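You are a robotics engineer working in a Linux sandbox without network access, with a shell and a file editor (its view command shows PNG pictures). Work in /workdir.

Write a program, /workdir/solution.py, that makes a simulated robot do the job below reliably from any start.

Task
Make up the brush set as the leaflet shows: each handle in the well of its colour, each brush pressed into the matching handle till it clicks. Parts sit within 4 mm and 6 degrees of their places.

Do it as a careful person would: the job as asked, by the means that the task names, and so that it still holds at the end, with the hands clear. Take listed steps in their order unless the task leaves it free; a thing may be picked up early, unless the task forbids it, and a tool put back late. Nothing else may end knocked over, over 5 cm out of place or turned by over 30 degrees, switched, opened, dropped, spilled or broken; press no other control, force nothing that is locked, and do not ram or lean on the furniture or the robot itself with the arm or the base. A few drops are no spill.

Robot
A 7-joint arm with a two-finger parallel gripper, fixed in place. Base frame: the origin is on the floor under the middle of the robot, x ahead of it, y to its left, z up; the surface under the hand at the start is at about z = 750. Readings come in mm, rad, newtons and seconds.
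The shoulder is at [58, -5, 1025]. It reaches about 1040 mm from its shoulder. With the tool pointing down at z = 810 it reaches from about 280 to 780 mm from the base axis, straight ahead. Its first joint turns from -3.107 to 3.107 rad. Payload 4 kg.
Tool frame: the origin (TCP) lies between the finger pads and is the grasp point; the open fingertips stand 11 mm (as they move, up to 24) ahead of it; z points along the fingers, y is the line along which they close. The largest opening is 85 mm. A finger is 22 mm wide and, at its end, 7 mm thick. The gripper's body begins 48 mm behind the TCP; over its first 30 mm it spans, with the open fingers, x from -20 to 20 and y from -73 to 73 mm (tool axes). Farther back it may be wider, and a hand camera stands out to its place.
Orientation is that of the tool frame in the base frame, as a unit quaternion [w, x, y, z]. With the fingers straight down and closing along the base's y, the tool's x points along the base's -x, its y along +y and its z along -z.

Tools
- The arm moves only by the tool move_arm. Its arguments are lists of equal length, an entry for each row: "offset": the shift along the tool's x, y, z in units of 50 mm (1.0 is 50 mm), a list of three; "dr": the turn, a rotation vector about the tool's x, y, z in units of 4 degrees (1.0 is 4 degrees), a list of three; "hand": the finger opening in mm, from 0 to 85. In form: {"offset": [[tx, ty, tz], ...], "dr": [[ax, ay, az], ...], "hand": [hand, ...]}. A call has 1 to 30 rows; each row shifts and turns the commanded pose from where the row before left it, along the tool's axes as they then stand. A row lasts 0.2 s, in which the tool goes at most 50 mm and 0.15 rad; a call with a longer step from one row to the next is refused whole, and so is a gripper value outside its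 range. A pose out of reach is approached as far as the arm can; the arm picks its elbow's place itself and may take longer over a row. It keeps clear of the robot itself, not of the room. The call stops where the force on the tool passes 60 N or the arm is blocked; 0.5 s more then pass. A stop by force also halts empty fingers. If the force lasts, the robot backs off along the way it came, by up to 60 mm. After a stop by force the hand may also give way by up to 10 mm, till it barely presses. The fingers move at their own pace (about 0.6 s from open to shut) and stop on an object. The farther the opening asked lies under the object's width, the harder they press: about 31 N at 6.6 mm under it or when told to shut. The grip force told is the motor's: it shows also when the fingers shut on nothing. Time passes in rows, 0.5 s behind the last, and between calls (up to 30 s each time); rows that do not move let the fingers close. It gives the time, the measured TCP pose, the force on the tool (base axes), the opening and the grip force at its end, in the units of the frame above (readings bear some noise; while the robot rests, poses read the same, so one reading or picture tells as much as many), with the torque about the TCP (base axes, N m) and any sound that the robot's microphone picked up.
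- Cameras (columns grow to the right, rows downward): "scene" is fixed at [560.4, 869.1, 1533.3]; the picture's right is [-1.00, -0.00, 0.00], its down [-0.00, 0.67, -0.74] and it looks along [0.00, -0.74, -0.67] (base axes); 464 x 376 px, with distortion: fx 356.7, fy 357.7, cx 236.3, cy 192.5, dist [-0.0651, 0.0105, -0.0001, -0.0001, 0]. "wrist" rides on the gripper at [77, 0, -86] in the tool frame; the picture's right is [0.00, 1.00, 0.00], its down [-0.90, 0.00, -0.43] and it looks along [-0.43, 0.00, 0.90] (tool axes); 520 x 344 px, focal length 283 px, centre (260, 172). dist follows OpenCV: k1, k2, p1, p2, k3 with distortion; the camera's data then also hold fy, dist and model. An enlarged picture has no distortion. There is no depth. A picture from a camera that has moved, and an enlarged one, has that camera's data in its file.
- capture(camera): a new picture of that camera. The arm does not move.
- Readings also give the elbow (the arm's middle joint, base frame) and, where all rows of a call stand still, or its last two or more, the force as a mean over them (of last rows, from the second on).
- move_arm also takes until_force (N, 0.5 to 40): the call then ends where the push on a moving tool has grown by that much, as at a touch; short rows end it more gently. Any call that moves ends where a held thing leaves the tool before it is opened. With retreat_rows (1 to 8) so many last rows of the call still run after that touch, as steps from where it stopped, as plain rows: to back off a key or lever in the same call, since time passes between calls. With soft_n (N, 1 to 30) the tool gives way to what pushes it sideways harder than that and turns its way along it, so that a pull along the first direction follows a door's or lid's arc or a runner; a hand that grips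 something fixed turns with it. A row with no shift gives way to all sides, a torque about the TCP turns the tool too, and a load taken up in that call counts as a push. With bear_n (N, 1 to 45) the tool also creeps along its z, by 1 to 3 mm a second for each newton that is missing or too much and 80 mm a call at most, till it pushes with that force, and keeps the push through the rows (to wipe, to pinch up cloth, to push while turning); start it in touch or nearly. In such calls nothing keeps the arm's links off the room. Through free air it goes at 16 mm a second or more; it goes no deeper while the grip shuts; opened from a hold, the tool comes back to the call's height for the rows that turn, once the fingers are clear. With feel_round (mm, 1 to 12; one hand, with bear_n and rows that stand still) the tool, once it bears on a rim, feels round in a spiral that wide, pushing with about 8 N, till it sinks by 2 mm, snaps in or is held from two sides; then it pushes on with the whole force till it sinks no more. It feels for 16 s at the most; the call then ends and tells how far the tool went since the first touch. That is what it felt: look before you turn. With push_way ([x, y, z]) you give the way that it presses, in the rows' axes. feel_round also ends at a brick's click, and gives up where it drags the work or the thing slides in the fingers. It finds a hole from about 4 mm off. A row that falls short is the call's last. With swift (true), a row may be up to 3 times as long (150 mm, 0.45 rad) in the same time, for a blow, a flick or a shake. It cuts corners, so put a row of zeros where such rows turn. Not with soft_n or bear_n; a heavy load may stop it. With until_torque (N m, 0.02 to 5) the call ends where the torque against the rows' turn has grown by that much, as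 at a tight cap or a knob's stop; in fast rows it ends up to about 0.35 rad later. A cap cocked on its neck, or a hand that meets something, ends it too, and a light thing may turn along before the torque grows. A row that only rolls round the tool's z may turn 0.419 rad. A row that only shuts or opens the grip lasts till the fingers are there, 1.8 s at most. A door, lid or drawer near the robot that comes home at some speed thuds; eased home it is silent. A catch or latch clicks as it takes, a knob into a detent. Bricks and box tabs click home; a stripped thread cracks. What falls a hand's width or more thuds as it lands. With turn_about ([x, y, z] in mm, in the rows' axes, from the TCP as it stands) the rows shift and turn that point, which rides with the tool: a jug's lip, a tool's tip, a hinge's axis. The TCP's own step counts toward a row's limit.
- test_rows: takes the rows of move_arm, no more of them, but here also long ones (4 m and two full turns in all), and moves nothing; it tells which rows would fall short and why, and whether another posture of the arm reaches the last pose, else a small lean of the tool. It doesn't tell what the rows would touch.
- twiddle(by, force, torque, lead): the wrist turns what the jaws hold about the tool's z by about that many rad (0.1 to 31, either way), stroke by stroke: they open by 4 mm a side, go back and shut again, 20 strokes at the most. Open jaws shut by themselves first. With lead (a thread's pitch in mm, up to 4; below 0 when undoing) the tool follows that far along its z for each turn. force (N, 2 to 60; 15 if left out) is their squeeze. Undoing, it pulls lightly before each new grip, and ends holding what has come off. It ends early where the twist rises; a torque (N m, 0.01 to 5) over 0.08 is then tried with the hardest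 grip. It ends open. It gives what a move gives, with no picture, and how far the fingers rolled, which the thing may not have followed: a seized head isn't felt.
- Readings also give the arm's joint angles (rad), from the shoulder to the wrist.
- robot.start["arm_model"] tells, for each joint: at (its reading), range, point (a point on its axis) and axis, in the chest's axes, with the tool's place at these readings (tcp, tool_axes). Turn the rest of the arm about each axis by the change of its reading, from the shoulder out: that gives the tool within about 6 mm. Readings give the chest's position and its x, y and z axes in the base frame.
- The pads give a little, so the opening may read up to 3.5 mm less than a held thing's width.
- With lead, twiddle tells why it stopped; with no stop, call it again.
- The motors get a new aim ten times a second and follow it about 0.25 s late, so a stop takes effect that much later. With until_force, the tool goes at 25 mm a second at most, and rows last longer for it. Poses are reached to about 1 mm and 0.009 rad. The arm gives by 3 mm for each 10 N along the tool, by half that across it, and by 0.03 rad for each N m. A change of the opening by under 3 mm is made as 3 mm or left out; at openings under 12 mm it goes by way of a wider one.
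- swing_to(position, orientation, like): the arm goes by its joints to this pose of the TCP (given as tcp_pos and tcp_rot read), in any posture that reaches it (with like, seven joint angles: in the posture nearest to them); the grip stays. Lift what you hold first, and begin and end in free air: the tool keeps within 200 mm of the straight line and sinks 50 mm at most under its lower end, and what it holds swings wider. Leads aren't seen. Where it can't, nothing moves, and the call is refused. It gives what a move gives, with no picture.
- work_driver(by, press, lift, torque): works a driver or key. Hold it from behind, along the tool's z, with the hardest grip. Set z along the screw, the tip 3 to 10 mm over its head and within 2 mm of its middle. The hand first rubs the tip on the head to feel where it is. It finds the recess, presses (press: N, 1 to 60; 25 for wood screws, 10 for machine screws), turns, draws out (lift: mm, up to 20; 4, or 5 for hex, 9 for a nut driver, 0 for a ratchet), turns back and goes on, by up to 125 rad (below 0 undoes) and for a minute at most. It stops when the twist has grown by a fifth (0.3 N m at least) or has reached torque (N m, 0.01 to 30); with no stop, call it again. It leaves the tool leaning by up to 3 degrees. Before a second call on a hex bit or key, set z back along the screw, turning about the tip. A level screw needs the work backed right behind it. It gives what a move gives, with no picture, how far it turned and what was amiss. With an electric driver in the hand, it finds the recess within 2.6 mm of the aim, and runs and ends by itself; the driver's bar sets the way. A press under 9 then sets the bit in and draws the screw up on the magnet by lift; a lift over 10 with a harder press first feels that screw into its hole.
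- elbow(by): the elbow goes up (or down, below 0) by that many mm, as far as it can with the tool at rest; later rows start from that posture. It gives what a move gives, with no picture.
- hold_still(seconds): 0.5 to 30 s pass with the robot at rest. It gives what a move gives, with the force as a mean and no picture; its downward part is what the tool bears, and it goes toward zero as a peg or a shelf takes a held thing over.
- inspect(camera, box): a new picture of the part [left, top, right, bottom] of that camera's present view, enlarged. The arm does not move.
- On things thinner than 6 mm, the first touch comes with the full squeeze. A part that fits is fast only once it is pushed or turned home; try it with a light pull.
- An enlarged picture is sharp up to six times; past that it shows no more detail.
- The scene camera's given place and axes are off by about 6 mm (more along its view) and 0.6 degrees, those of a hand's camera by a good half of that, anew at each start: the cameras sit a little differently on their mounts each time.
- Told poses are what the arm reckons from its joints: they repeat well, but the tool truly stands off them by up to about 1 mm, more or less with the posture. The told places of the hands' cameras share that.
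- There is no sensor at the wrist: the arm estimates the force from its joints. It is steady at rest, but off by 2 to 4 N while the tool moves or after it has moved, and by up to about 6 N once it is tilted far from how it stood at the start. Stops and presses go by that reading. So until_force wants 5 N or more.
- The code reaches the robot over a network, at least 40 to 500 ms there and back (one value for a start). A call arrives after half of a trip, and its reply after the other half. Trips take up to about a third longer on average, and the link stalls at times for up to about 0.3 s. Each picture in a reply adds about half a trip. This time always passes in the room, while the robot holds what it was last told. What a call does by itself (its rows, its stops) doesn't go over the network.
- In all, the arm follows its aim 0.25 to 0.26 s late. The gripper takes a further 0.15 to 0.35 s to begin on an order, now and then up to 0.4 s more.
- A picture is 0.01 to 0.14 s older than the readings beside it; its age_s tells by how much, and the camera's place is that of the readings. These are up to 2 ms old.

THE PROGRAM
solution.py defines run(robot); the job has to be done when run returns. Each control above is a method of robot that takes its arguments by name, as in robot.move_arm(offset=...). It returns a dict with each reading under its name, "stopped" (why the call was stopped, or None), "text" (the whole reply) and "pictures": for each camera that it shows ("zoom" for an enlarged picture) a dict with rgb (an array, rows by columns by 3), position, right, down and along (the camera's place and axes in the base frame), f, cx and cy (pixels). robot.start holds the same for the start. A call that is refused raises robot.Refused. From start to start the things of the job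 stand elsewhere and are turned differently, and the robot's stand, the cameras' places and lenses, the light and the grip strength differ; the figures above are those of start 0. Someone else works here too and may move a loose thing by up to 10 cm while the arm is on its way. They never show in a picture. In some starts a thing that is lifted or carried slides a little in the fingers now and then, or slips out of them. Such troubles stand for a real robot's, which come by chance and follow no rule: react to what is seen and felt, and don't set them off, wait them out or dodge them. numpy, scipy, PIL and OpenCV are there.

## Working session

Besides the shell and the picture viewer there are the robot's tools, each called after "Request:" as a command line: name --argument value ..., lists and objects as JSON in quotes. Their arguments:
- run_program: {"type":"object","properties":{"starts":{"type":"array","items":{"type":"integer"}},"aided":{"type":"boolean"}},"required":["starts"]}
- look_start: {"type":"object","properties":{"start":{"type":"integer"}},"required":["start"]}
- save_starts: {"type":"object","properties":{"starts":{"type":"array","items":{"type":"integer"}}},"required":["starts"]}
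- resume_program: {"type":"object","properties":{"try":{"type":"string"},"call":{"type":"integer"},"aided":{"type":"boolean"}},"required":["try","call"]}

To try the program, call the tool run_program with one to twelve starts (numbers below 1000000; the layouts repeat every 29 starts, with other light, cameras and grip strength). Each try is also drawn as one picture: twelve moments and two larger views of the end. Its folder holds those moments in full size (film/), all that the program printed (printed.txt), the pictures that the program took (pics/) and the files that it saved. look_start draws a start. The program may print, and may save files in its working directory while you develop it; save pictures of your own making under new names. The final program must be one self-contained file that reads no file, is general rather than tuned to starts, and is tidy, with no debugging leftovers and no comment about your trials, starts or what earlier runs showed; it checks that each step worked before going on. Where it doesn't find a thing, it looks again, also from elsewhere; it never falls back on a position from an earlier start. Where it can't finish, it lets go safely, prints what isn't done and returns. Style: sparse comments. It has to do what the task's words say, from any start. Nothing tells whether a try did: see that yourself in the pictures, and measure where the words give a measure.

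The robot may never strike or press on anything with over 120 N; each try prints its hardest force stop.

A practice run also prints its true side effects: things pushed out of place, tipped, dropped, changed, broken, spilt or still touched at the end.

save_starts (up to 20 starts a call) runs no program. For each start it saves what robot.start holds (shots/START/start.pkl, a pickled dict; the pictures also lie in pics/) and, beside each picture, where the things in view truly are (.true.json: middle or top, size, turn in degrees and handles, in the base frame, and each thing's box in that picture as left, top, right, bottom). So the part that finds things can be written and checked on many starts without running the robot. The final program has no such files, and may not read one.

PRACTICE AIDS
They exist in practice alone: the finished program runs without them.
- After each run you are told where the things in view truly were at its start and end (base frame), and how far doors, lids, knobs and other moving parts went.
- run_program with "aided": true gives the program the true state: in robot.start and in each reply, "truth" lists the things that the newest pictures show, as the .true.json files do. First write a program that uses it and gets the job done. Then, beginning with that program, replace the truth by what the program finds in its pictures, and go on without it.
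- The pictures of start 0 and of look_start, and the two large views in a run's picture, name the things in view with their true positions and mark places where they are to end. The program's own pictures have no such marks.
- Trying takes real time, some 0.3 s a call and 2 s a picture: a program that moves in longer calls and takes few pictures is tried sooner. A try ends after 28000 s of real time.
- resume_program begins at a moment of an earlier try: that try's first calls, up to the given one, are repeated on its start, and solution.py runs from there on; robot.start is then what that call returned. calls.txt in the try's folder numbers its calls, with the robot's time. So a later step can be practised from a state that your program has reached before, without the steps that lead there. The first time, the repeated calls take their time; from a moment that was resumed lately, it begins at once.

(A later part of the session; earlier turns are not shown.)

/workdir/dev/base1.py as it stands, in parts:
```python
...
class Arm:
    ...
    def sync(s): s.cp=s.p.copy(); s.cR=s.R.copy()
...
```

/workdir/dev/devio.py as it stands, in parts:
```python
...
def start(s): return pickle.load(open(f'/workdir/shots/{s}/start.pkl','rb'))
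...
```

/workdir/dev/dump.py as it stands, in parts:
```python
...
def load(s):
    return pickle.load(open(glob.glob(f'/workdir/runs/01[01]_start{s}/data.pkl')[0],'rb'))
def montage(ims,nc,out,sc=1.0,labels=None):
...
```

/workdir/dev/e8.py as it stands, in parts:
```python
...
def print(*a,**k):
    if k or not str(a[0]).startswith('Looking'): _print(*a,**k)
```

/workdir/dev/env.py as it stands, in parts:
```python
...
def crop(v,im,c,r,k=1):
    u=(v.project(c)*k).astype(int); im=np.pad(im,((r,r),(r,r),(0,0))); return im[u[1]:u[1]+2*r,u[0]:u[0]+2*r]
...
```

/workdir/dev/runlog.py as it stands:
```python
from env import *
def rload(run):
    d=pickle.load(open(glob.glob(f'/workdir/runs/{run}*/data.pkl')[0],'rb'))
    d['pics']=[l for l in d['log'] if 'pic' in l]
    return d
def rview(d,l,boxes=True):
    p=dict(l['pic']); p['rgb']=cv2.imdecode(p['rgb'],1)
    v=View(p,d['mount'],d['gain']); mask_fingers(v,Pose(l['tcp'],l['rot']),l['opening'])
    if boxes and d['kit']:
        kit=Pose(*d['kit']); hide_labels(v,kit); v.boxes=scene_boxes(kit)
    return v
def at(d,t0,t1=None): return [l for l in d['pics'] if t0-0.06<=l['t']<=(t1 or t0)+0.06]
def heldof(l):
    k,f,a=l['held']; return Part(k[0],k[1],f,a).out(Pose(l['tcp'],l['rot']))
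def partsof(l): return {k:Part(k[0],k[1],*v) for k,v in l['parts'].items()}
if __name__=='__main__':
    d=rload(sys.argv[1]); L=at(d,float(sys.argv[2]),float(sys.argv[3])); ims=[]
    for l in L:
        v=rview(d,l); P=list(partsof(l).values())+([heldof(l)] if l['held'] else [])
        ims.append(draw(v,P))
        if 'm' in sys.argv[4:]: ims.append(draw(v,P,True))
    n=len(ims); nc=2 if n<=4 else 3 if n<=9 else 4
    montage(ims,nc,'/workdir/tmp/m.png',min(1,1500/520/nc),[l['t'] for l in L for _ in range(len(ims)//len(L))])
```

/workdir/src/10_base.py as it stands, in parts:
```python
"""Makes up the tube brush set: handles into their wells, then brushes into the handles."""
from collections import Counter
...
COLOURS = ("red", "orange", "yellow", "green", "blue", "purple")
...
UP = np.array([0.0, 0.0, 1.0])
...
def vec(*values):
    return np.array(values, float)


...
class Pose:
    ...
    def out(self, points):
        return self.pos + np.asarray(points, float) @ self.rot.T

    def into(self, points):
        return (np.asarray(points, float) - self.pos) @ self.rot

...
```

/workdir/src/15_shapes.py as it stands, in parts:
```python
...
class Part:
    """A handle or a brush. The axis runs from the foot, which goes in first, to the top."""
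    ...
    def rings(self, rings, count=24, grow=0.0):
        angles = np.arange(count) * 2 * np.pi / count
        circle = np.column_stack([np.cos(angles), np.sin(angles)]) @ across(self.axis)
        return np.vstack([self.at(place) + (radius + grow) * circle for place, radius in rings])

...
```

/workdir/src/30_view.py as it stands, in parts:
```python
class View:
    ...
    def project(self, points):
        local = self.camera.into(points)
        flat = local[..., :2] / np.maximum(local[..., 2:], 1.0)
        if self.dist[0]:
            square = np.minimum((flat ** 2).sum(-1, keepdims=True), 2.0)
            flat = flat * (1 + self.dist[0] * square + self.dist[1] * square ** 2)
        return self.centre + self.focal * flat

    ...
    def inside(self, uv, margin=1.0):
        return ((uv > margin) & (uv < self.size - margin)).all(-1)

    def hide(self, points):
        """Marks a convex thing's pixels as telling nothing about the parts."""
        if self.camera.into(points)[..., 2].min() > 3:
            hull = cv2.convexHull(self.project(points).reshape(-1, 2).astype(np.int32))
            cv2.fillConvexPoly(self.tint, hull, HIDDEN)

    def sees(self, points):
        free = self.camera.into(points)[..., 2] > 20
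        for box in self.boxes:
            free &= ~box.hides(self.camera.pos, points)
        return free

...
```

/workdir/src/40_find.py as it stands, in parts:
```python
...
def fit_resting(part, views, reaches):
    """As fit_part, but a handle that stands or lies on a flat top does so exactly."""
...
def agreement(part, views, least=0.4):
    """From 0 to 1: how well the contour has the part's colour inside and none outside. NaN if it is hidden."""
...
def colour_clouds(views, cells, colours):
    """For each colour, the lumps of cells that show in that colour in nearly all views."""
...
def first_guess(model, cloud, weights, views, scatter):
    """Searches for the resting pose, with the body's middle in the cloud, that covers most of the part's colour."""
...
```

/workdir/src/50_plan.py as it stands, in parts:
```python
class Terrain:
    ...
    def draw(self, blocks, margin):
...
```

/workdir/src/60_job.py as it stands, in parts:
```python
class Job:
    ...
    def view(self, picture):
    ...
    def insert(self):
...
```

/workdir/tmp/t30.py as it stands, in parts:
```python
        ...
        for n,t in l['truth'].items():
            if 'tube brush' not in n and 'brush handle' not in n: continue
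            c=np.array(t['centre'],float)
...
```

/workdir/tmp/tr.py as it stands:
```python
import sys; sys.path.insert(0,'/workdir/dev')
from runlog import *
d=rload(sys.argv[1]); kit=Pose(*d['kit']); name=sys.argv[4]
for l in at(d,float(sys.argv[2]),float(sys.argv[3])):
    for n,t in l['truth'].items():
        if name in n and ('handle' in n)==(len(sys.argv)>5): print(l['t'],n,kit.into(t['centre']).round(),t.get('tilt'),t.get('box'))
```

View /workdir/tmp/m.png

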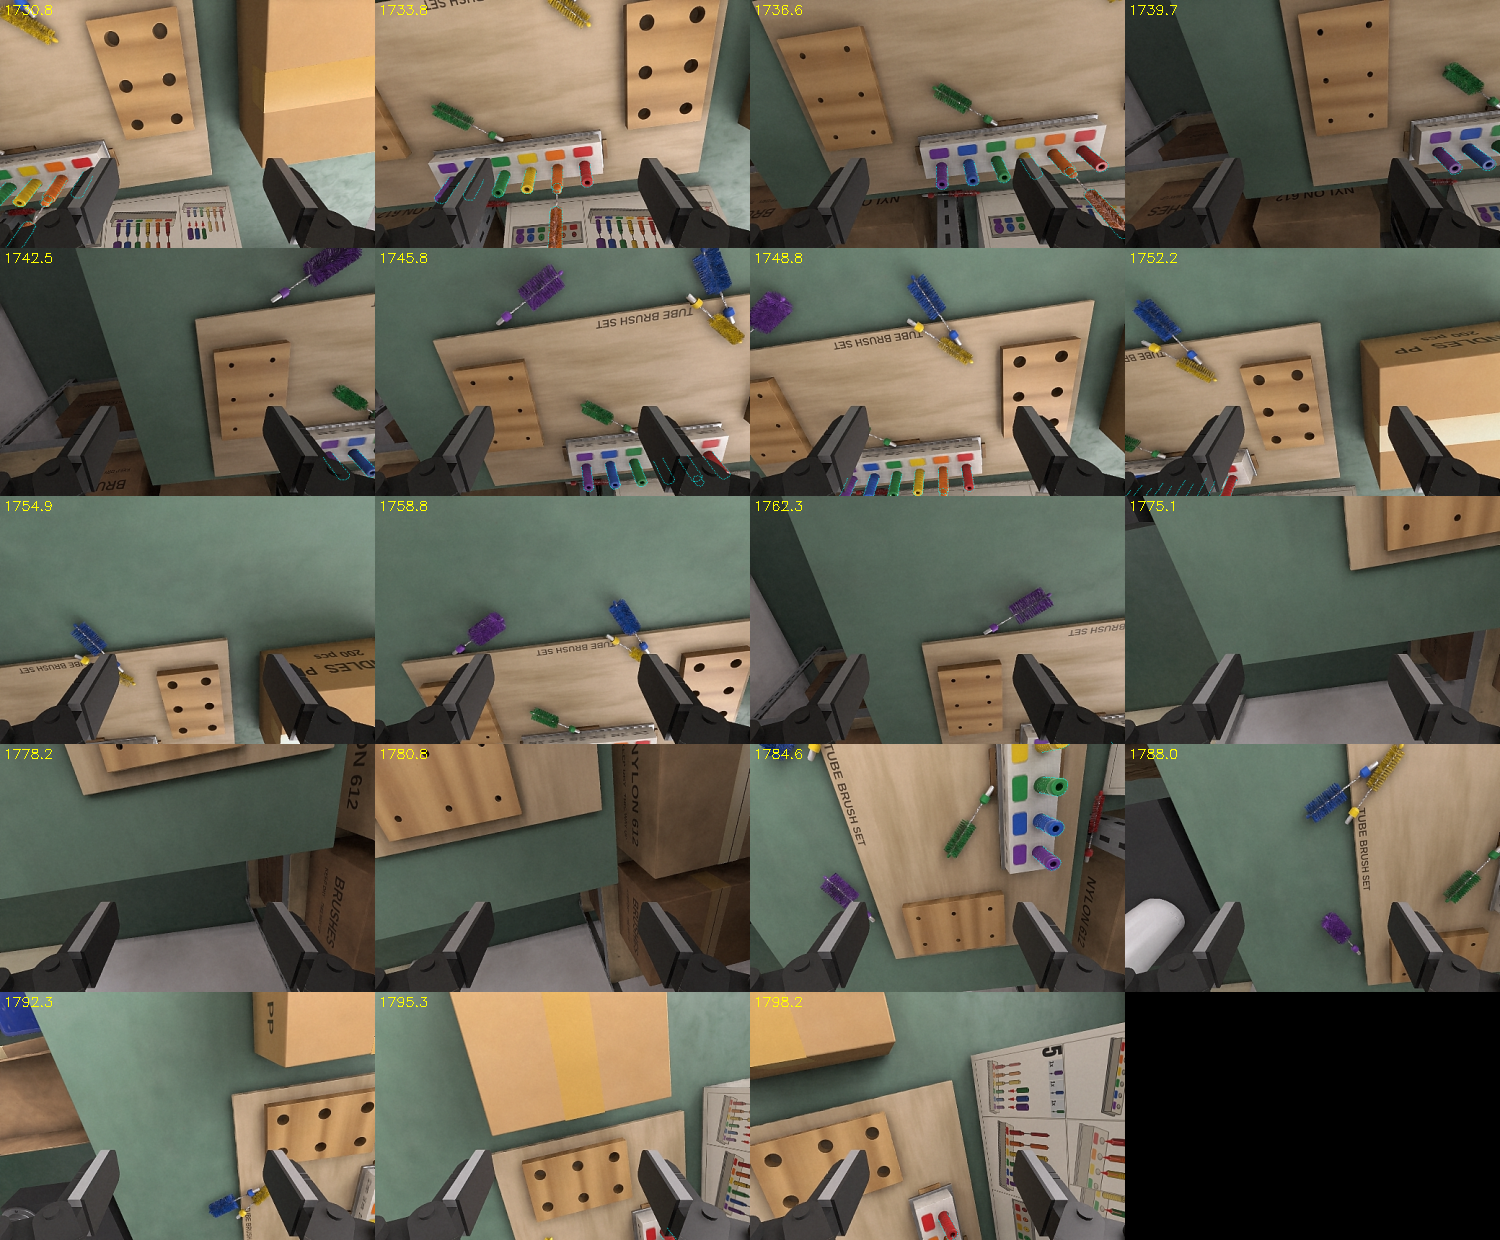

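```bash
cd /workdir && cat > tmp/t34.py <<'E'
import sys; sys.path.insert(0,'/workdir/dev')
from runlog import *
def sv(run,t0,t1):
    d=rload(run); kit=Pose(*d['kit']); L=at(d,t0,t1); V=[rview(d,l) for l in L]
    seated=partsof(L[-1])
    for v in V:
        for part in seated.values(): v.hide(part.rings([(0, part.radius), (part.length, part.radius)], grow=3))
    return d,kit,L,V,seated
if __name__=='__main__':
    run,t0,t1,col=sys.argv[1],float(sys.argv[2]),float(sys.argv[3]),int(sys.argv[4])
    d,kit,L,V,seated=sv(run,t0,t1)
    cells = kit.out(np.moveaxis(np.mgrid[-520:115:5, -560:480:5, 4:135:5], 0, -1))
    P=[]
    for colour,cloud,weights in colour_clouds(V,cells,{col}):
        centre=np.average(cloud,0,weights); print('cloud',kit.into(centre).round(),len(cloud))
        near=[view for view in V if view.sees(centre + 10 * UP) and view.inside(view.project(centre), -20)]
        for brush in (False,True):
            for scatter in (0.003, vec(2, 2, 0.2), 1.0):
                guess = first_guess(Part(brush, colour, centre, UP), cloud, weights, near, scatter)
                part = fit_resting(guess, near, (6, 3, 2))
                print('  ',brush,kit.into(part.middle).round(),(part.axis@kit.rot).round(2),round(agreement(part,near),2)); 
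                if brush and scatter is 1.0: P.append(part)
    c=kit.out(eval(sys.argv[5]))
    ims=[]
    for v in V:
        if v.inside(v.project(c),10): ims+= [crop(v,draw(v,P,k=2),c,130,2),crop(v,draw(v,P,True,k=2),c,130,2)]
    montage(ims,6,'/workdir/tmp/m.png',1)
E
python3 tmp/t34.py 018_start36 1720 1801 2 "[-242,102,22]" 2>&1 | grep -v Warn
```

```text
  if brush and scatter is 1.0: P.append(part)
cloud [-226.  121.   25.] 212
   False [-229.  114.   47.] [0. 0. 1.] 0.2
   False [-230.  114.   21.] [-0.68 -0.74 -0.  ] 0.73
   False [-230.  114.   21.] [0.68 0.74 0.  ] 0.74
   True [-224.  128.  -10.] [ 0.08 -0.15  0.99] 0.25
   True [-241.  102.   22.] [ 0.68  0.73 -0.  ] 0.95
   True [-241.  102.   22.] [ 0.68  0.73 -0.  ] 0.95
cloud [-269.   71.   22.] 18
   False [-271.   76.   35.] [-0.2   0.21  0.96] 0.22
   False [-268.   77.   24.] [-0.09  0.78  0.62] 0.16
   False [-280.   96.   16.] [-0.36  0.93  0.01] 0.2
   True [-264.   77.   -2.] [-0.12 -0.12  0.99] 0.17
   True [-250.   95.   25.] [-0.67 -0.74  0.01] 0.18
   True [-240.  106.   25.] [-0.56 -0.78 -0.26] 0.37
```

View /workdir/tmp/m.png

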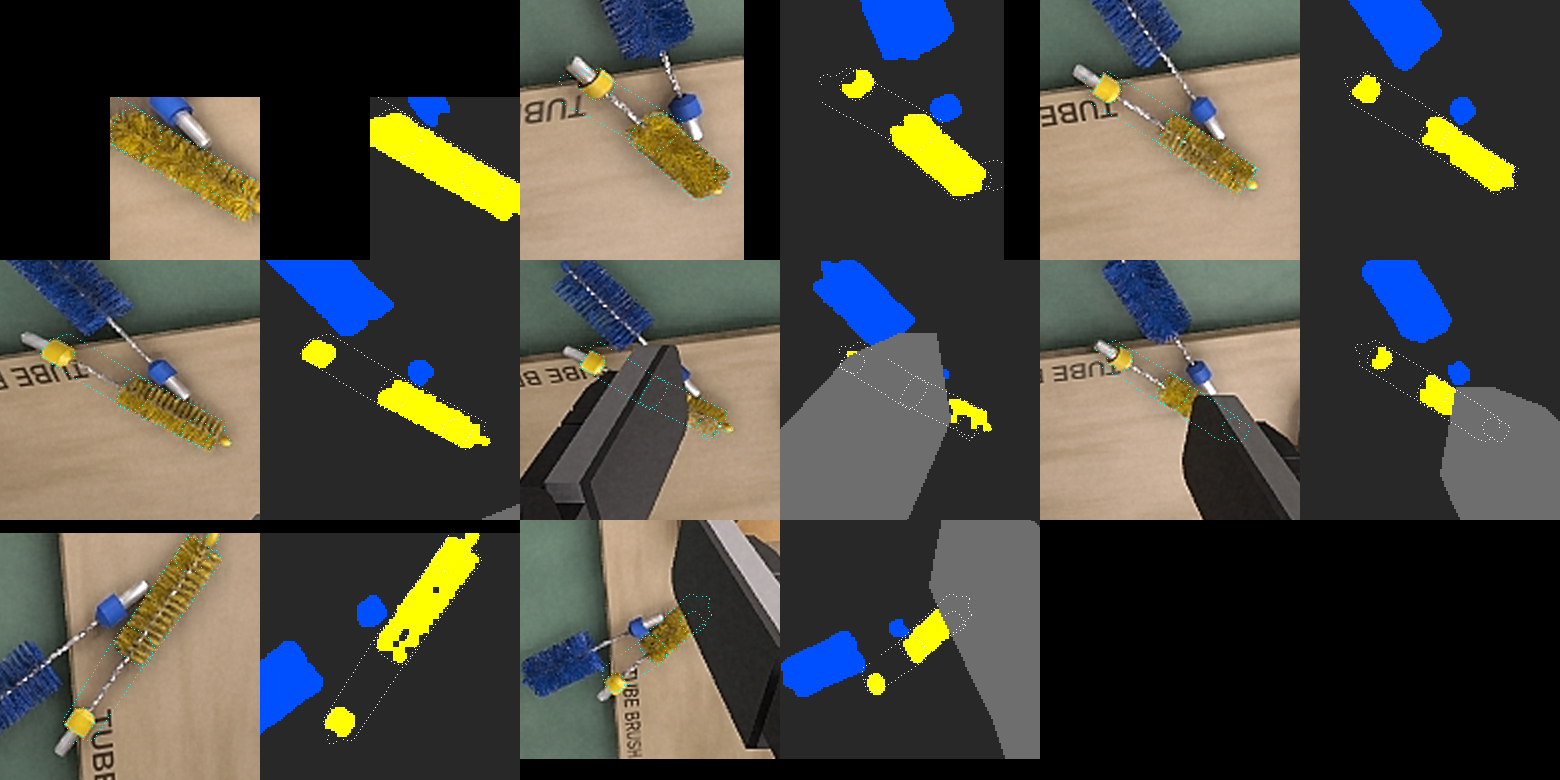

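```bash
cd /workdir && cat > tmp/t35.py <<'E'
import sys,re; sys.path.insert(0,'/workdir/dev')
from runlog import *
for f in sorted(glob.glob('/workdir/runs/018*')):
    run=f.split('/')[-1]; d=rload(run); kit=Pose(*d['kit'])
    last=open(f+'/printed.txt').read().strip().split('\n')[-1]
    print(run,kit.pos.round(),round(kit.yaw,2),last[:120])
    for n in re.findall(r'(\w+) (brush|handle)',last.split(':')[-1]) if 'Not' in last else []:
        name=n[0]+(' tube brush' if n[1]=='brush' else ' brush handle'); key=(n[1]=='brush',COLOURS.index(n[0]))
        T=[(l['t'],l['truth'][name]) for l in d['pics'] if name in l['truth']]
        P=[(l['t'],partsof(l)[key]) for l in d['pics'] if key in l['parts']]
        print('   ',name,T[-1][0],kit.into(T[-1][1]['centre']).round(),T[-1][1].get('tilt'),'| seen',P and (P[-1][0],kit.into(P[-1][1].middle).round(),(P[-1][1].axis@kit.rot).round(1)))
E
python3 tmp/t35.py
```

```text
018_start31 [730.  79. 750.] -0.0 Not in place: orange brush, green brush
    orange tube brush 3000.4 [-892. -321. -742.] 90 | seen (1104.9, array([-195., -282.,   75.]), array([-0., -0.,  1.]))
    green tube brush 3000.4 [115. -31.  13.] 90 | seen (3000.4, array([114., -32.,  15.]), array([-0.2, -1. , -0. ]))
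018_start33 [729. 130. 750.] 0.0 Not in place: red brush, orange brush
    red tube brush 3477.4 [ 11. -51.  50.] 90 | seen (3477.4, array([  9., -50.,  52.]), array([ 0.7,  0.8, -0. ]))
    orange tube brush 3477.4 [-818.  189. -742.] 90 | seen (1526.1, array([-195., -282.,   75.]), array([-0.,  0.,  1.]))
018_start34 [730.  81. 750.] -0.0 The brush set is made up.
018_start36 [730.  79. 750.] 0.0 Not in place: red brush, yellow brush, blue brush
    red tube brush 3388.3 [ 109. -109.    3.] 83 | seen (3388.3, array([ 111., -110.,    3.]), array([-0. ,  1. ,  0.1]))
    yellow tube brush 3388.3 [-92. -50.  22.] 90 | seen (3388.3, array([-91., -50.,  22.]), array([ 0.7,  0.7, -0. ]))
    blue tube brush 3388.3 [  425. -1252.  -735.] 90 | seen (2510.9, array([-286.,  102.,   16.]), array([-0.9, -0.5, -0. ]))
018_start37 [730.  80. 750.] 0.0 The brush set is made up.
018_start38 [730.  81. 749.] 0.0 Not in place: red brush, yellow brush, purple brush
    red tube brush 3473.5 [56. 99. 33.] 118 | seen (3473.5, array([ 56., 100.,  32.]), array([ 0.9,  0. , -0.5]))
    yellow tube brush 3473.5 [73.  6. 30.] 111 | seen (3473.5, array([72.,  8., 31.]), array([ 0.8, -0.4, -0.4]))
    purple tube brush 3473.5 [-557. -123.    3.] 90 | seen (2614.9, array([-292., -110.,   18.]), array([-0.1,  1. , -0. ]))
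018_start44 [729. 180. 750.] 0.0 Not in place: red brush, yellow brush, purple brush
    red tube brush 4125.3 [104. 161.   6.] 90 | seen (4125.3, array([103., 162.,   9.]), array([-0.1,  1. , -0. ]))
    yellow tube brush 4125.3 [35. 42. 53.] 129 | seen (4125.3, array([35., 43., 54.]), array([ 0.7, -0.3, -0.6]))
    purple tube brush 4125.3 [-601.   44. -713.] 113 | seen (3340.7, array([-216.,  -33.,   30.]), array([ 1. ,  0.1, -0. ]))
018_start45 [730. 130. 750.] 0.0 Not in place: purple brush
    purple tube brush 2870.9 [-593.  -16. -687.] 90 | seen (2143.8, array([-334., -182.,   17.]), array([ 0.6,  0.8, -0. ]))
018_start54 [ 280. -729.  751.] -1.57 Not in place: red brush, yellow brush, purple brush
    red tube brush 3144.8 [ -3. 259.  17.] 90 | seen (3144.8, array([ -4., 258.,  19.]), array([ 0.1, -1. , -0. ]))
    yellow tube brush 3144.8 [ 95. 113.   9.] 90 | seen (3144.8, array([ 93., 112.,  12.]), array([-0., -1.,  0.]))
    purple tube brush 3144.8 [-600. -147. -688.] 90 | seen (2463.4, array([-336., -305.,   18.]), array([-0.1,  1. , -0. ]))
018_start71 [779. 130. 748.] -0.0 Not in place: orange handle, purple handle, red brush, orange brush, yellow brush, green brush, purple brush
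    orange brush handle 5096.6 [103. 153.  17.] 101 | seen (5096.6, array([102., 152.,  18.]), array([-0.7,  0.7,  0.2]))
    purple brush handle 5096.6 [91. 39. 20.] 73 | seen (5096.6, array([89., 40., 21.]), array([-0.9, -0.2,  0.3]))
    red tube brush 5096.6 [ -73. -109.   20.] 90 | seen (5096.6, array([ -73., -109.,   20.]), array([ 0.3,  1. , -0. ]))
    orange tube brush 5096.6 [-193. -283.   76.] 0 | seen (5096.6, array([-194., -282.,   76.]), array([-0.,  0.,  1.]))
    yellow tube brush 5096.6 [172. -98.  12.] 89 | seen (3032.9, array([-129., -218.,   76.]), array([-0., -0.,  1.]))
    green tube brush 5096.6 [ 93. -42.  15.] 90 | seen (5096.6, array([ 92., -41.,  14.]), array([ 0.1,  1. , -0. ]))
    purple tube brush 5096.6 [ -14. -351.   20.] 90 | seen (5096.6, array([ -15., -350.,   20.]), array([ 0.2, -1. , -0. ]))
```

```bash
cd /workdir && grep -n -B4 -A3 "reply.*\(blocked\|60 N\|passed\)" runs/018_start45/log.txt runs/018_start33/log.txt | cut -c1-230 | head -60; grep -h -i "hardest" runs/018_start{33,45}/*.txt | head
```

```text
runs/018_start45/log.txt-122-1731.1   reply None ['heard: thud, thud'] [736. 104. 994.] [-0.5 -1.7  1. ]
runs/018_start45/log.txt-123-1733.4 DROP green brush [  5. -51. 192.]
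runs/018_start45/log.txt-124-1733.4 TROUBLE dropped on purpose
runs/018_start45/log.txt-125-1784.0 survey 11 [('purple brush', [-372.0, -228.0, 19.0], [0.6, 0.8, -0.0]), ('green brush', [-244.0, -166.0, 37.0], [-0.6, 0.8, -0.2]), ('blue brush', [-262.0, -159.0, 27.0], [1.0, -0.1, -0.0])]
runs/018_start45/log.txt:126:1804.4   reply stopped in row 20: the arm was blocked; the commanded pose is now the measured one [] [366. -23. 887.] [ 2.2 -3.  -0.7]
runs/018_start45/log.txt-127-1804.4 TROUBLE stopped in row 20: the arm was blocked; the commanded pose is now the measured one
runs/018_start45/log.txt-128-1855.9 survey 11 [('purple brush', [-372.0, -229.0, 19.0], [0.6, 0.8, -0.0]), ('green brush', [-244.0, -166.0, 37.0], [-0.6, 0.8, -0.2]), ('blue brush', [-262.0, -159.0, 27.0], [1.0, -0.1, -0.0])]
runs/018_start45/log.txt:129:1876.6   reply stopped in row 20: the arm was blocked (forearm on something outside); the commanded pose is now the measured one [] [366. -23. 898.] [ 2.9 -2.6 -1.2]
runs/018_start45/log.txt-130-1876.6 TROUBLE stopped in row 20: the arm was blocked (forearm on something outside); the commanded pose is now the measured one
runs/018_start45/log.txt-131-1928.5 survey 11 [('purple brush', [-372.0, -229.0, 18.0], [0.6, 0.8, -0.0]), ('green brush', [-244.0, -166.0, 37.0], [-0.6, 0.8, -0.2]), ('blue brush', [-262.0, -159.0, 27.0], [1.0, -0.1, -0.0])]
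runs/018_start45/log.txt-132-1939.4 no way [363.  15. 843.] 449.68
--
runs/018_start33/log.txt-351-3289.0   reply stopped in row 28: the force on the tool changed by as much as was asked; the commanded pose now lies on the row's line, as far along as the tool got [] [796. -56. 794.] [ 3.  -1.2  1.9]
runs/018_start33/log.txt-352-3292.9 no way [599. 430. 990.] 37.06
runs/018_start33/log.txt-353-3292.9 no way [ 449.   87. 1080.] 193.99
runs/018_start33/log.txt-354-3292.9 no way [ 449.   87. 1080.] 271.97
runs/018_start33/log.txt:355:3300.9   reply the arm was blocked (hand on something outside); the commanded pose is now the measured one [] [ 847.   16. 1038.] [ 0.   4.4 -2.1]
runs/018_start33/log.txt-356-3300.9 no way [599. 230. 990.] 85.97
runs/018_start33/log.txt:357:3303.7   reply the force on the tool passed its limit at 60 N (the readings are from after the stop); the commanded pose is now the measured one [] [ 830.   14. 1048.] [ 2.3  1.5 -1.7]
runs/018_start33/log.txt-358-3303.7 no way [599.  30. 990.] 128.94
runs/018_start33/log.txt-359-3374.8 survey 18 [('purple brush', [3.0, -147.0, 29.0], [0.9, -0.5, -0.0]), ('red brush', [-31.0, -95.0, 53.0], [0.7, 0.8, -0.0])]
runs/018_start33/log.txt-360-3391.6 examine purple brush 0.9 2.3 err [ 0.2  0.8 -0.4] tilt 90/90
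```

```bash
cd /workdir && python3 tmp/t34.py 018_start71 2115 2209.4 0 "[-73,-109,20]" 2>&1 | grep -v Warn; grep "2209.4 survey" runs/018_start71/log.txt | cut -c1-700
```

```text
  if brush and scatter is 1.0: P.append(part)
cloud [ -36. -163.   52.] 21
   False [ -41. -153.   87.] [-0.17  0.26  0.95] 0.22
   False [ -47. -146.   82.] [-0.32  0.48  0.81] 0.29
   False [ -45. -146.   84.] [-0.22  0.49  0.84] 0.26
   True [ -36. -152.   24.] [-0.01 -0.35  0.94] 0.22
   True [ -37. -115.   62.] [ 0.02 -0.98 -0.19] 0.31
   True [ -36. -164.   52.] [-0.42  0.63  0.65] 0.35
2209.4 survey 20 [('orange brush', [-194.0, -282.0, 16.0], [-0.0, 0.0, 1.0]), ('blue brush', [-148.0, -156.0, 29.0], [-1.0, -0.1, -0.0]), ('orange handle', [76.0, 176.0, 25.0], [0.7, -0.7, -0.2]), ('yellow brush', [-129.0, -217.0, 16.0], [-0.0, -0.0, 1.0]), ('green brush', [-64.0, -283.0, 15.0], [0.0, 0.0, 1.0]), ('purple handle', [122.0, 46.0, 8.0], [-0.9, -0.2, 0.3]), ('purple brush', [-26.0, -290.0, 21.0], [0.2, -1.0, -0.0])]
```

```bash
cd /workdir && sed -n 335,352p runs/018_start33/log.txt | cut -c1-200; awk '$1>3270 && $1<3312' runs/018_start33/sync.txt | cut -c1-150; echo; awk '$1>1780 && $1<1812' runs/018_start45/sync.txt | cut -c1-150; sed -n 132,140p runs/018_start45/log.txt | cut -c1-200
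```

```text
3243.1 no way [554.   9. 816.] 153.21
3243.1 no way [554.  11. 816.] 152.75
3243.1 no way [554.   8. 816.] 152.75
3243.1 no way [554.  12. 816.] 151.36
3243.1 no way [554.   6. 816.] 151.36
3243.1 no way [554.  13. 815.] 149.07
3243.1 no way [554.   5. 815.] 149.07
3243.1 no way [554.  15. 815.] 145.9
3243.1 no way [554.   9. 816.] 153.21
3243.1 no way [554.  11. 816.] 152.75
3243.1 no way [554.   8. 816.] 152.75
3243.1 no way [554.  12. 816.] 151.36
3243.1 no way [554.   6. 816.] 151.36
3243.1 no way [554.  13. 815.] 149.07
3243.1 no way [554.   5. 815.] 149.07
3243.1 no way [554.  15. 815.] 145.9
3289.0   reply stopped in row 28: the force on the tool changed by as much as was asked; the commanded pose now lies on the row's line, as far along as the tool got [] [796. -56. 794.] [ 3.  -1.2  1.9
3292.9 no way [599. 430. 990.] 37.06
3289.0 [798. -56. 760.] [-2.1  0.1 34.6] [-0.003 -0.001  0.003] [ 0.33  1.29  1.24  1.04  1.76 -1.2   0.17] stopped in row 28: t
3290.2 [796. -56. 794.] [ 0.8  1.  -0.4] [ 0. -0. -0.] [ 0.33  1.29  1.24  1.03  1.76 -1.2   0.17] 
3291.5 [796. -56. 834.] [0.5 0.2 0.2] [ 0. -0. -0.] [ 0.32  1.24  1.26  1.    1.81 -1.25  0.13] 
3292.9 [796. -56. 834.] [1.  0.7 0.1] [ 0. -0. -0.] [ 0.32  1.24  1.26  1.    1.81 -1.25  0.13] 
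3295.5 [796. -56. 954.] [ 0.6 -0.3 -0.4] [ 0.     0.    -0.002] [ 0.27  1.1   1.3   0.81  1.92 -1.44 -0.  ] 
3311.5 [599.  30. 990.] [ 0.5  0.2 -0. ] [-0.004 -0.002 -0.003] [ 0.    0.6  -0.1   1.22  0.06  1.33  2.89] 

1784.0 [ 341. -151.  990.] [-0.8  0.4 -0.6] [-0.    -0.002 -0.001] [ 0.69  0.22  1.41  1.98  2.9  -1.13  0.68] 
1795.1 [ 341. -151.  990.] [-0.7  0.6 -0.6] [-0.    -0.002 -0.001] [ 0.69  0.22  1.41  1.98  2.9  -1.13  0.68] 
1804.4 [363.  15. 843.] [  3.2 -38.4  44.7] [ 0.472 -0.23  -0.304] [ 0.98  2.12  3.01  2.53  2.06 -2.03  2.99] stopped in row 20: t
1805.5 [366. -23. 887.] [ 0.1 -0.1  0.1] [ 0.001 -0.001 -0.003] [ 0.98  2.12  3.01  2.53  2.06 -2.03  2.99] 
1806.9 [366. -23. 927.] [0.4 0.  0.1] [ 0.005  0.001 -0.002] [ 1.11  1.93  2.85  2.49  2.07 -1.82  3.01] 
1808.0 [366. -23. 927.] [ 0.3 -0.1 -0.2] [ 0.002  0.    -0.003] [ 1.11  1.94  2.86  2.49  2.07 -1.82  3.01] 
1939.4 no way [363.  15. 843.] 449.68
1951.0 examine green brush 0.91 1.92 err [-0.3  0.3  0.2] tilt 103/103
1957.6 plan green brush 3.7 [64.  0. 97.] [-0.64  0.   -0.77] 40.0 body
1974.5 held 0.54 [-0.8 -1.3  3.1] 0.77 0.78 err [ 0.3  1.5 -2. ] tilt 2/1
1974.5 socket [-0.2  0.2 -0.4] 0.88 err [-0.2  0.1 -0.1] tilt 0/0
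1982.4 aligned [-0.2 -0.3  5.5] [-0.001 -0.005  1.   ]
1984.7 pushed 13.0 [-0.1 -2.   2.7] False
1987.6   reply stopped in row 10: the force on the tool changed by as much as was asked; the commanded pose now lies on the row's line, as far along as the tool got ['heard: snap'] [733.  94. 940.] [ 
1987.6 press 1.5 [ 0.5 -0.8  2. ] True 18
```

View /workdir/runs/018_start45/film.png

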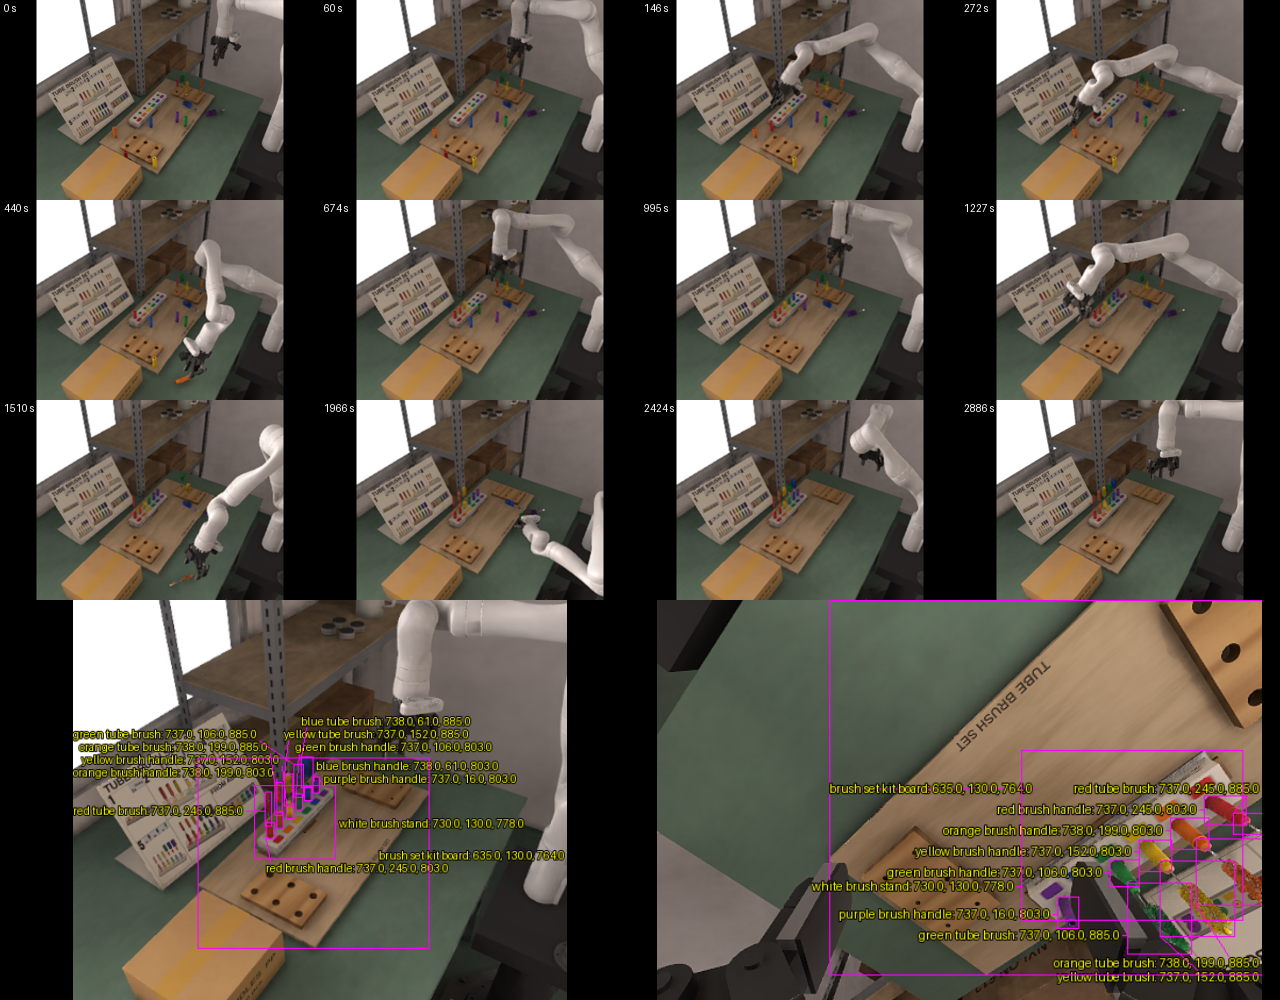

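```bash
cd /workdir && cat > dev/elbow.py <<'E'
import sys,glob,re,pickle,numpy as np
from scipy.spatial.transform import Rotation as R
def fk(model,chest,q):
    pts=np.array(model['point'],float); ax=np.array(model['axis'],float); at=np.array(model['at'])
    P=pts.copy(); A=ax.copy(); tcp=np.array(model['tcp'],float)
    for i in range(7):
        r=R.from_rotvec(A[i]*(q[i]-at[i])).as_matrix()
        P[i+1:]=(P[i+1:]-P[i])@r.T+P[i]; A[i+1:]=A[i+1:]@r.T; tcp=r@(tcp-P[i])+P[i]
    return P+chest,tcp+chest
def rows(f):
    for l in open(f):
        g=re.findall(r'\[([^\]]*)\]',l); yield float(l.split()[0]),np.array(g[0].split(),float),np.array(g[3].split(),float)
if __name__=='__main__':
  for f in sorted(glob.glob(f'/workdir/runs/{sys.argv[1]}*/sync.txt')):
    s=int(f.split('start')[1].split('/')[0]); st=pickle.load(open(f'/workdir/shots/{s%29}/start.pkl','rb')); m=st['arm_model']; ch=np.array(st['chest position'])
    out=[]
    for t,p,q in rows(f):
        P,tcp=fk(m,ch,q); sh,el,wr=P[1],P[3],P[5]; u=(wr-sh)/np.linalg.norm(wr-sh); e=el-sh-u*((el-sh)@u); up=np.array([0,0,1.])-u*u[2]
        sw=np.degrees(np.arctan2(np.cross(up,e)@u,up@e)); out.append((t,el[2],wr[2],sw,q[5],np.linalg.norm(tcp-p)))
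    o=np.array(out); i=o[:,1].argmin()
    print(f.split('/')[-2],'elbow min %.0f at %.0f'%(o[i,1],o[i,0]),'wrist min %.0f'%o[:,2].min(),'swivel',o[:,3].min().round(),o[:,3].max().round(),'q6<0: %.2f'%(o[:,4]<0).mean(),'fkerr %.0f'%np.median(o[:,5]))
E
python3 dev/elbow.py 017; python3 dev/elbow.py 018; python3 - <<'E'
import pickle
s=pickle.load(open('/workdir/shots/0/start.pkl','rb')); print(s['arm_model'])
E
```

```text
017_start10 elbow min 1147 at 544 wrist min 1028 swivel -49.0 57.0 q6<0: 0.01 fkerr 3
017_start11 elbow min 1123 at 658 wrist min 1023 swivel -39.0 65.0 q6<0: 0.02 fkerr 3
017_start27 elbow min 1213 at 304 wrist min 979 swivel -40.0 51.0 q6<0: 0.05 fkerr 3
017_start3 elbow min 1173 at 501 wrist min 1002 swivel -38.0 54.0 q6<0: 0.81 fkerr 3
017_start30 elbow min 1125 at 483 wrist min 1026 swivel -40.0 53.0 q6<0: 0.03 fkerr 3
017_start35 elbow min 1070 at 210 wrist min 938 swivel -78.0 32.0 q6<0: 0.79 fkerr 3
017_start41 elbow min 1166 at 529 wrist min 1054 swivel -41.0 51.0 q6<0: 0.02 fkerr 3
017_start42 elbow min 1086 at 160 wrist min 940 swivel -22.0 86.0 q6<0: 0.02 fkerr 3
017_start43 elbow min 1088 at 599 wrist min 888 swivel -46.0 52.0 q6<0: 0.03 fkerr 4
017_start49 elbow min 985 at 166 wrist min 938 swivel -86.0 52.0 q6<0: 0.85 fkerr 4
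017_start57 elbow min 1128 at 251 wrist min 938 swivel -78.0 60.0 q6<0: 0.71 fkerr 3
017_start8 elbow min 1197 at 745 wrist min 942 swivel -60.0 51.0 q6<0: 0.84 fkerr 3
018_start31 elbow min 977 at 256 wrist min 934 swivel -87.0 88.0 q6<0: 0.90 fkerr 3
018_start33 elbow min 994 at 2761 wrist min 887 swivel -91.0 108.0 q6<0: 0.25 fkerr 3
018_start34 elbow min 948 at 1308 wrist min 926 swivel -53.0 111.0 q6<0: 0.21 fkerr 3
018_start36 elbow min 964 at 841 wrist min 925 swivel -52.0 93.0 q6<0: 0.17 fkerr 3
018_start37 elbow min 1006 at 908 wrist min 937 swivel -98.0 114.0 q6<0: 0.61 fkerr 3
018_start38 elbow min 968 at 445 wrist min 916 swivel -86.0 86.0 q6<0: 0.42 fkerr 3
018_start44 elbow min 1069 at 1922 wrist min 937 swivel -94.0 63.0 q6<0: 0.68 fkerr 3
018_start45 elbow min 804 at 1804 wrist min 916 swivel -170.0 115.0 q6<0: 0.45 fkerr 3
018_start54 elbow min 960 at 440 wrist min 927 swivel -77.0 102.0 q6<0: 0.87 fkerr 3
018_start71 elbow min 993 at 1399 wrist min 935 swivel -39.0 84.0 q6<0: 0.01 fkerr 3
{'at': [-0.45675, 0.3824, -1.10322, 1.3645, 0.33912, 1.59418, 2.53509], 'range': [[-3.05433, 3.05433], [-2.19911, 2.19911], [-3.05433, 3.05433], [0.03491, 2.53073], [-3.05433, 3.05433], [-2.04204, 2.04204], [-3.05433, 3.05433]], 'point': [[60.0, 0.0, -128.4], [57.6, -4.8, 0.0], [125.3, -45.2, 195.2], [192.2, -74.9, 392.5], [359.9, 48.8, 399.9], [446.8, 109.4, 402.6], [447.0, 109.8, 235.1]], 'axis': [[0.0, 0.0, 1.0], [0.441, 0.8975, 0.0], [-0.3349, 0.1646, -0.9278], [-0.5446, 0.7697, 0.3331], [-0.8212, -0.57, -0.0254], [-0.5702, 0.8215, 0.0005], [-0.0013, -0.0016, 1.0]], 'slides': [False, False, False, False, False, False, False], 'tcp': [447.1, 110.0, 93.1], 'tool_axes': [[-1.0, -0.0003, -0.0013], [-0.0003, 1.0, 0.0016], [0.0013, 0.0016, -1.0]]}
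```

```bash
cd /workdir && python3 tmp/tr.py 018_start71 2200 2209.4 red; python3 tmp/t34.py 018_start71 2115 2209.4 0 "[-36,-140,52]" >/dev/null 2>&1
```

```text
2201.1 red tube brush [ -23. -125.   52.] 90 None
2204.8 red tube brush [ -23. -125.   52.] 90 None
2209.4 red tube brush [ -23. -125.   52.] 90 None
```

View /workdir/tmp/m.png

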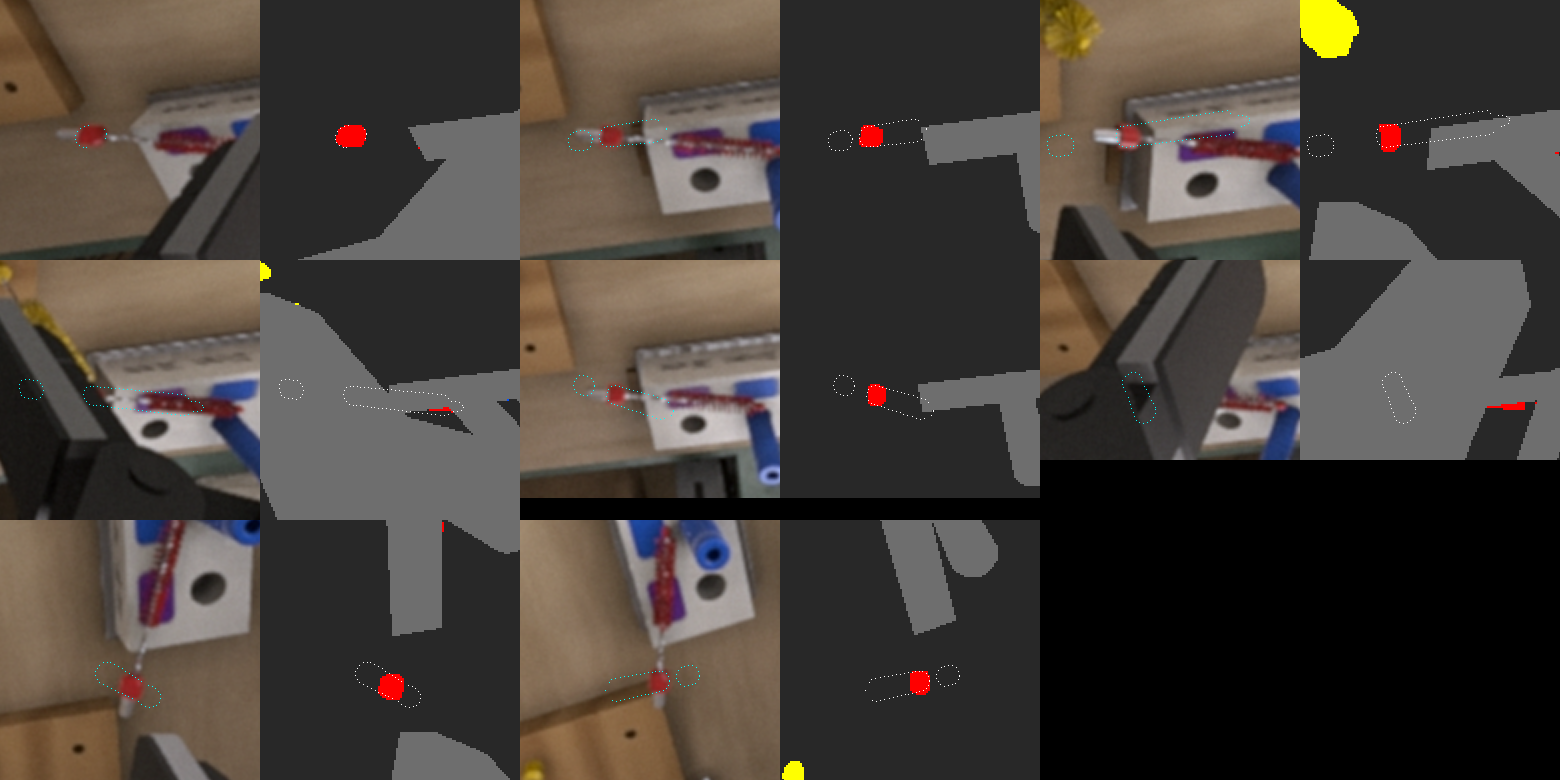

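```bash
cd /workdir && cat > tmp/t36.py <<'E'
import sys; sys.path.insert(0,'/workdir/dev')
from elbow import *
for run in sys.argv[1:]:
    f=f'/workdir/runs/{run}/sync.txt'
    s=int(f.split('start')[1].split('/')[0]); st=pickle.load(open(f'/workdir/shots/{s%29}/start.pkl','rb')); m=st['arm_model']; ch=np.array(st['chest position'])
    last=None; o=[]
    for t,p,q in rows(f):
        P,tcp=fk(m,ch,q); sh,el,wr=P[1],P[3],P[5]; u=(wr-sh)/np.linalg.norm(wr-sh); e=el-sh-u*((el-sh)@u); up=np.array([0,0,1.])-u*u[2]
        sw=np.degrees(np.arctan2(np.cross(up,e)@u,up@e))
        if last is None or abs(sw-last)>15: o.append('%d:%d(%.1f,%.1f,%.1f)'%(t,sw,q[4],q[5],q[6])); last=sw
    print(run,' '.join(o[:45]))
E
python3 tmp/t36.py 017_start49 017_start42 017_start10; grep -h "survey" runs/017_start{49,42,10}/log.txt | cut -c1-20 | tr '\n' ';'
```

```text
017_start49 14:-7(-0.2,0.2,0.2) 21:7(0.3,0.6,1.9) 40:36(0.6,1.5,3.1) 59:19(0.3,1.1,2.4) 62:52(0.7,1.4,2.8) 138:2(0.2,0.3,-0.4) 157:-80(0.9,-0.3,0.7) 175:-56(2.0,-0.9,0.2) 194:-34(2.0,-1.2,1.6) 214:-83(2.3,-1.5,-1.2) 234:-32(2.0,-1.2,1.6) 394:-54(2.2,-1.0,0.3) 415:-69(2.3,-1.2,-0.4) 434:-32(2.1,-1.2,1.3) 537:-58(1.8,-0.9,-1.7) 576:-42(1.4,-1.8,2.1) 583:-59(2.2,-1.9,0.2) 603:-25(1.5,-1.6,2.2) 633:-41(2.4,-1.0,0.3)
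017_start42 24:-11(-0.2,0.3,0.1) 31:7(0.3,0.7,1.8) 50:28(0.4,1.6,3.1) 130:46(1.0,0.9,2.7) 150:85(1.4,1.2,3.0) 192:68(1.2,0.9,-0.8) 197:47(0.7,0.8,-2.9) 253:32(0.4,0.6,-2.7) 296:15(0.1,0.6,-2.8) 332:-3(-0.2,0.5,-2.9) 361:-20(-0.5,0.8,-2.9) 376:-4(-0.8,0.5,-1.9) 450:20(0.3,1.1,0.8) 476:38(0.6,1.7,2.0) 482:20(0.3,1.2,2.3) 547:40(0.7,1.3,2.1) 575:22(0.3,1.2,2.2) 631:39(0.7,1.3,2.1) 660:22(0.3,1.2,2.2) 674:40(0.5,1.4,2.8) 792:24(0.4,1.2,0.6) 827:44(0.8,1.3,2.1) 856:28(0.4,1.2,2.1) 879:48(0.8,1.4,2.0) 909:30(0.5,1.2,2.1) 983:46(0.7,1.6,2.9) 1002:27(0.4,1.2,2.2) 1060:-10(0.5,-0.5,-0.5) 1081:55(0.2,0.8,-2.1) 1109:38(0.8,0.9,-1.5) 1132:58(1.1,1.6,1.0) 1172:81(1.0,1.7,2.3) 1186:26(1.2,1.5,-2.1) 1207:52(0.5,1.3,-2.3) 1235:69(1.3,1.5,2.0)
017_start10 14:-12(-0.0,0.3,-0.1) 21:7(0.4,0.7,1.6) 45:30(0.5,1.3,2.9) 156:14(0.0,0.7,-1.1) 364:-4(-0.3,0.8,-2.7) 450:10(-0.6,0.5,-1.6) 528:43(0.4,1.2,1.3) 554:18(-0.6,0.7,-1.0) 592:43(0.8,1.3,2.0) 623:22(0.3,1.1,2.0) 690:-49(-0.8,1.1,-3.1)
  62.6 survey 11 [(';  73.2 survey 11 [('; 523.8 survey 20 [('; 616.3 survey 20 [('; 663.8 survey 11 [('; 716.2 survey 11 [('; 806.5 survey 20 [('; 859.3 survey 11 [('; 950.5 survey 20 [(';1006.5 survey 11 [(';1172.5 survey 11 [(';  68.3 survey 11 [('; 627.8 survey 11 [(';
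```

```bash
cd /workdir && cat > tmp/t37.py <<'E'
import sys; sys.path.insert(0,'/workdir/dev')
from elbow import *
D=[]
for f in sorted(glob.glob('/workdir/runs/01[678]*/sync.txt')):
    s=int(f.split('start')[1].split('/')[0]); st=pickle.load(open(f'/workdir/shots/{s%29}/start.pkl','rb')); m=st['arm_model']; ch=np.array(st['chest position'])
    for t,p,q in rows(f):
        P,tcp=fk(m,ch,q); sh,el,wr=P[1],P[3],P[5]; L=np.linalg.norm(wr-sh); u=(wr-sh)/L; e=el-sh-u*((el-sh)@u); up=np.array([0,0,1.])-u*u[2]; up/=np.linalg.norm(up)
        sw=np.degrees(np.arctan2(np.cross(up,e)@u,up@e)); z=(tcp-wr)/np.linalg.norm(tcp-wr)
        a,b=np.linalg.norm(el-sh),np.linalg.norm(wr-el); g=np.arccos(np.clip((L*L+b*b-a*a)/2/L/b,-1,1))
        bend=[np.arccos((np.cos(g)*u-np.sin(g)*(np.cos(s_)*up+np.sin(s_)*np.cross(u,up)))@z) for s_ in (0,-1,1)]
        D.append((s,t,el[2],sw,bend[0],min(bend),L,wr[2]))
D=np.array(D); np.set_printoptions(suppress=True,linewidth=150,precision=2)
print(a,b)
for lo,hi in ((0,1),(1,1.4),(1.4,1.7),(1.7,1.9),(1.9,2.0),(2.0,2.1),(2.1,2.3),(2.3,4)):
    S=D[(D[:,4]>lo)&(D[:,4]<=hi)]
    if len(S): print(lo,hi,len(S),'elbow min %.0f'%S[:,2].min(),'swivel max %.0f'%abs(S[:,3]).max())
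print(D[np.argsort(D[:,2])[:30:2]])
print(D[np.argsort(-D[:,4])[:60:4]])
E
python3 tmp/t37.py
```

```text
420.8503340854691 314.46904132371026
0 1 7325 elbow min 804 swivel max 170
1 1.4 6835 elbow min 834 swivel max 154
1.4 1.7 2019 elbow min 1015 swivel max 97
1.7 1.9 142 elbow min 1070 swivel max 79
1.9 2.0 50 elbow min 1091 swivel max 67
2.0 2.1 24 elbow min 1235 swivel max 53
2.1 2.3 9 elbow min 1300 swivel max 43
[[  45.   1805.5   804.46 -170.37    0.89    0.22  244.61 1090.73]
 [  45.   1876.6   822.59 -169.44    0.89    0.26  250.89 1104.59]
 [   8.    693.1   833.66  153.71    1.2     0.77  553.1  1059.16]
 [   8.    694.6   834.13  148.86    1.19    0.75  548.01 1048.52]
 [   8.    710.5   837.41  153.55    1.2     0.79  557.83 1061.05]
 [   8.    732.2   838.5   142.03    1.17    0.72  537.89 1036.39]
 [   8.    727.5   853.39  145.02    1.21    0.8   559.7  1056.91]
 [  45.   1808.    871.31 -160.03    0.96    0.32  257.77 1130.67]
 [   8.    725.3   872.76  144.58    1.21    0.77  540.6  1096.29]
 [  45.   1806.9   875.18 -159.28    0.95    0.33  257.82 1132.29]
 [   8.    720.2   880.59  144.72    1.22    0.79  547.89 1104.21]
 [  45.   1880.3   891.02 -158.6     0.97    0.38  264.08 1144.41]
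 [   8.    700.8   892.51  144.19    1.22    0.81  557.41 1114.39]
 [  34.   1308.    947.57  105.73    0.81    0.26  414.67 1028.03]
 [  54.    440.6   960.07   91.26    0.86    0.45  516.73  933.25]]
[[   8.   1088.4  1299.84   42.37    2.13    2.07  686.3  1351.46]
 [   8.    933.7  1302.88   40.33    2.12    2.06  686.35 1352.24]
 [   8.    860.7  1308.73   34.34    2.12    2.06  685.21 1347.25]
 [   8.    806.4  1241.64    4.01    2.06    2.06  705.01 1229.72]
 [   8.    757.3  1282.18   28.18    2.06    2.06  716.39 1361.31]
 [   8.   1042.3  1238.76   51.49    2.05    2.02  697.22 1278.26]
 [   8.    836.9  1423.97   -2.02    2.05    2.05  557.55 1365.28]
 [   8.   1122.2  1393.08   40.69    2.01    2.01  516.7  1372.31]
 [   8.    896.8  1386.82   43.57    2.      2.    514.13 1370.85]
 [   8.    841.1  1323.3    -4.97    1.98    1.98  642.31 1250.1 ]
 [   8.   1147.6  1315.23   36.98    1.98    1.91  657.09 1319.96]
 [   8.   1077.5  1315.19   36.54    1.98    1.91  657.1  1318.56]
 [  45.   2099.6  1124.03  -10.05    1.97    1.89  690.68  984.92]
 [   8.   1234.5  1241.55   38.52    1.95    1.95  669.65 1201.45]
 [   8.    962.8  1339.49   47.76    1.95    1.85  611.01 1357.41]]
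```

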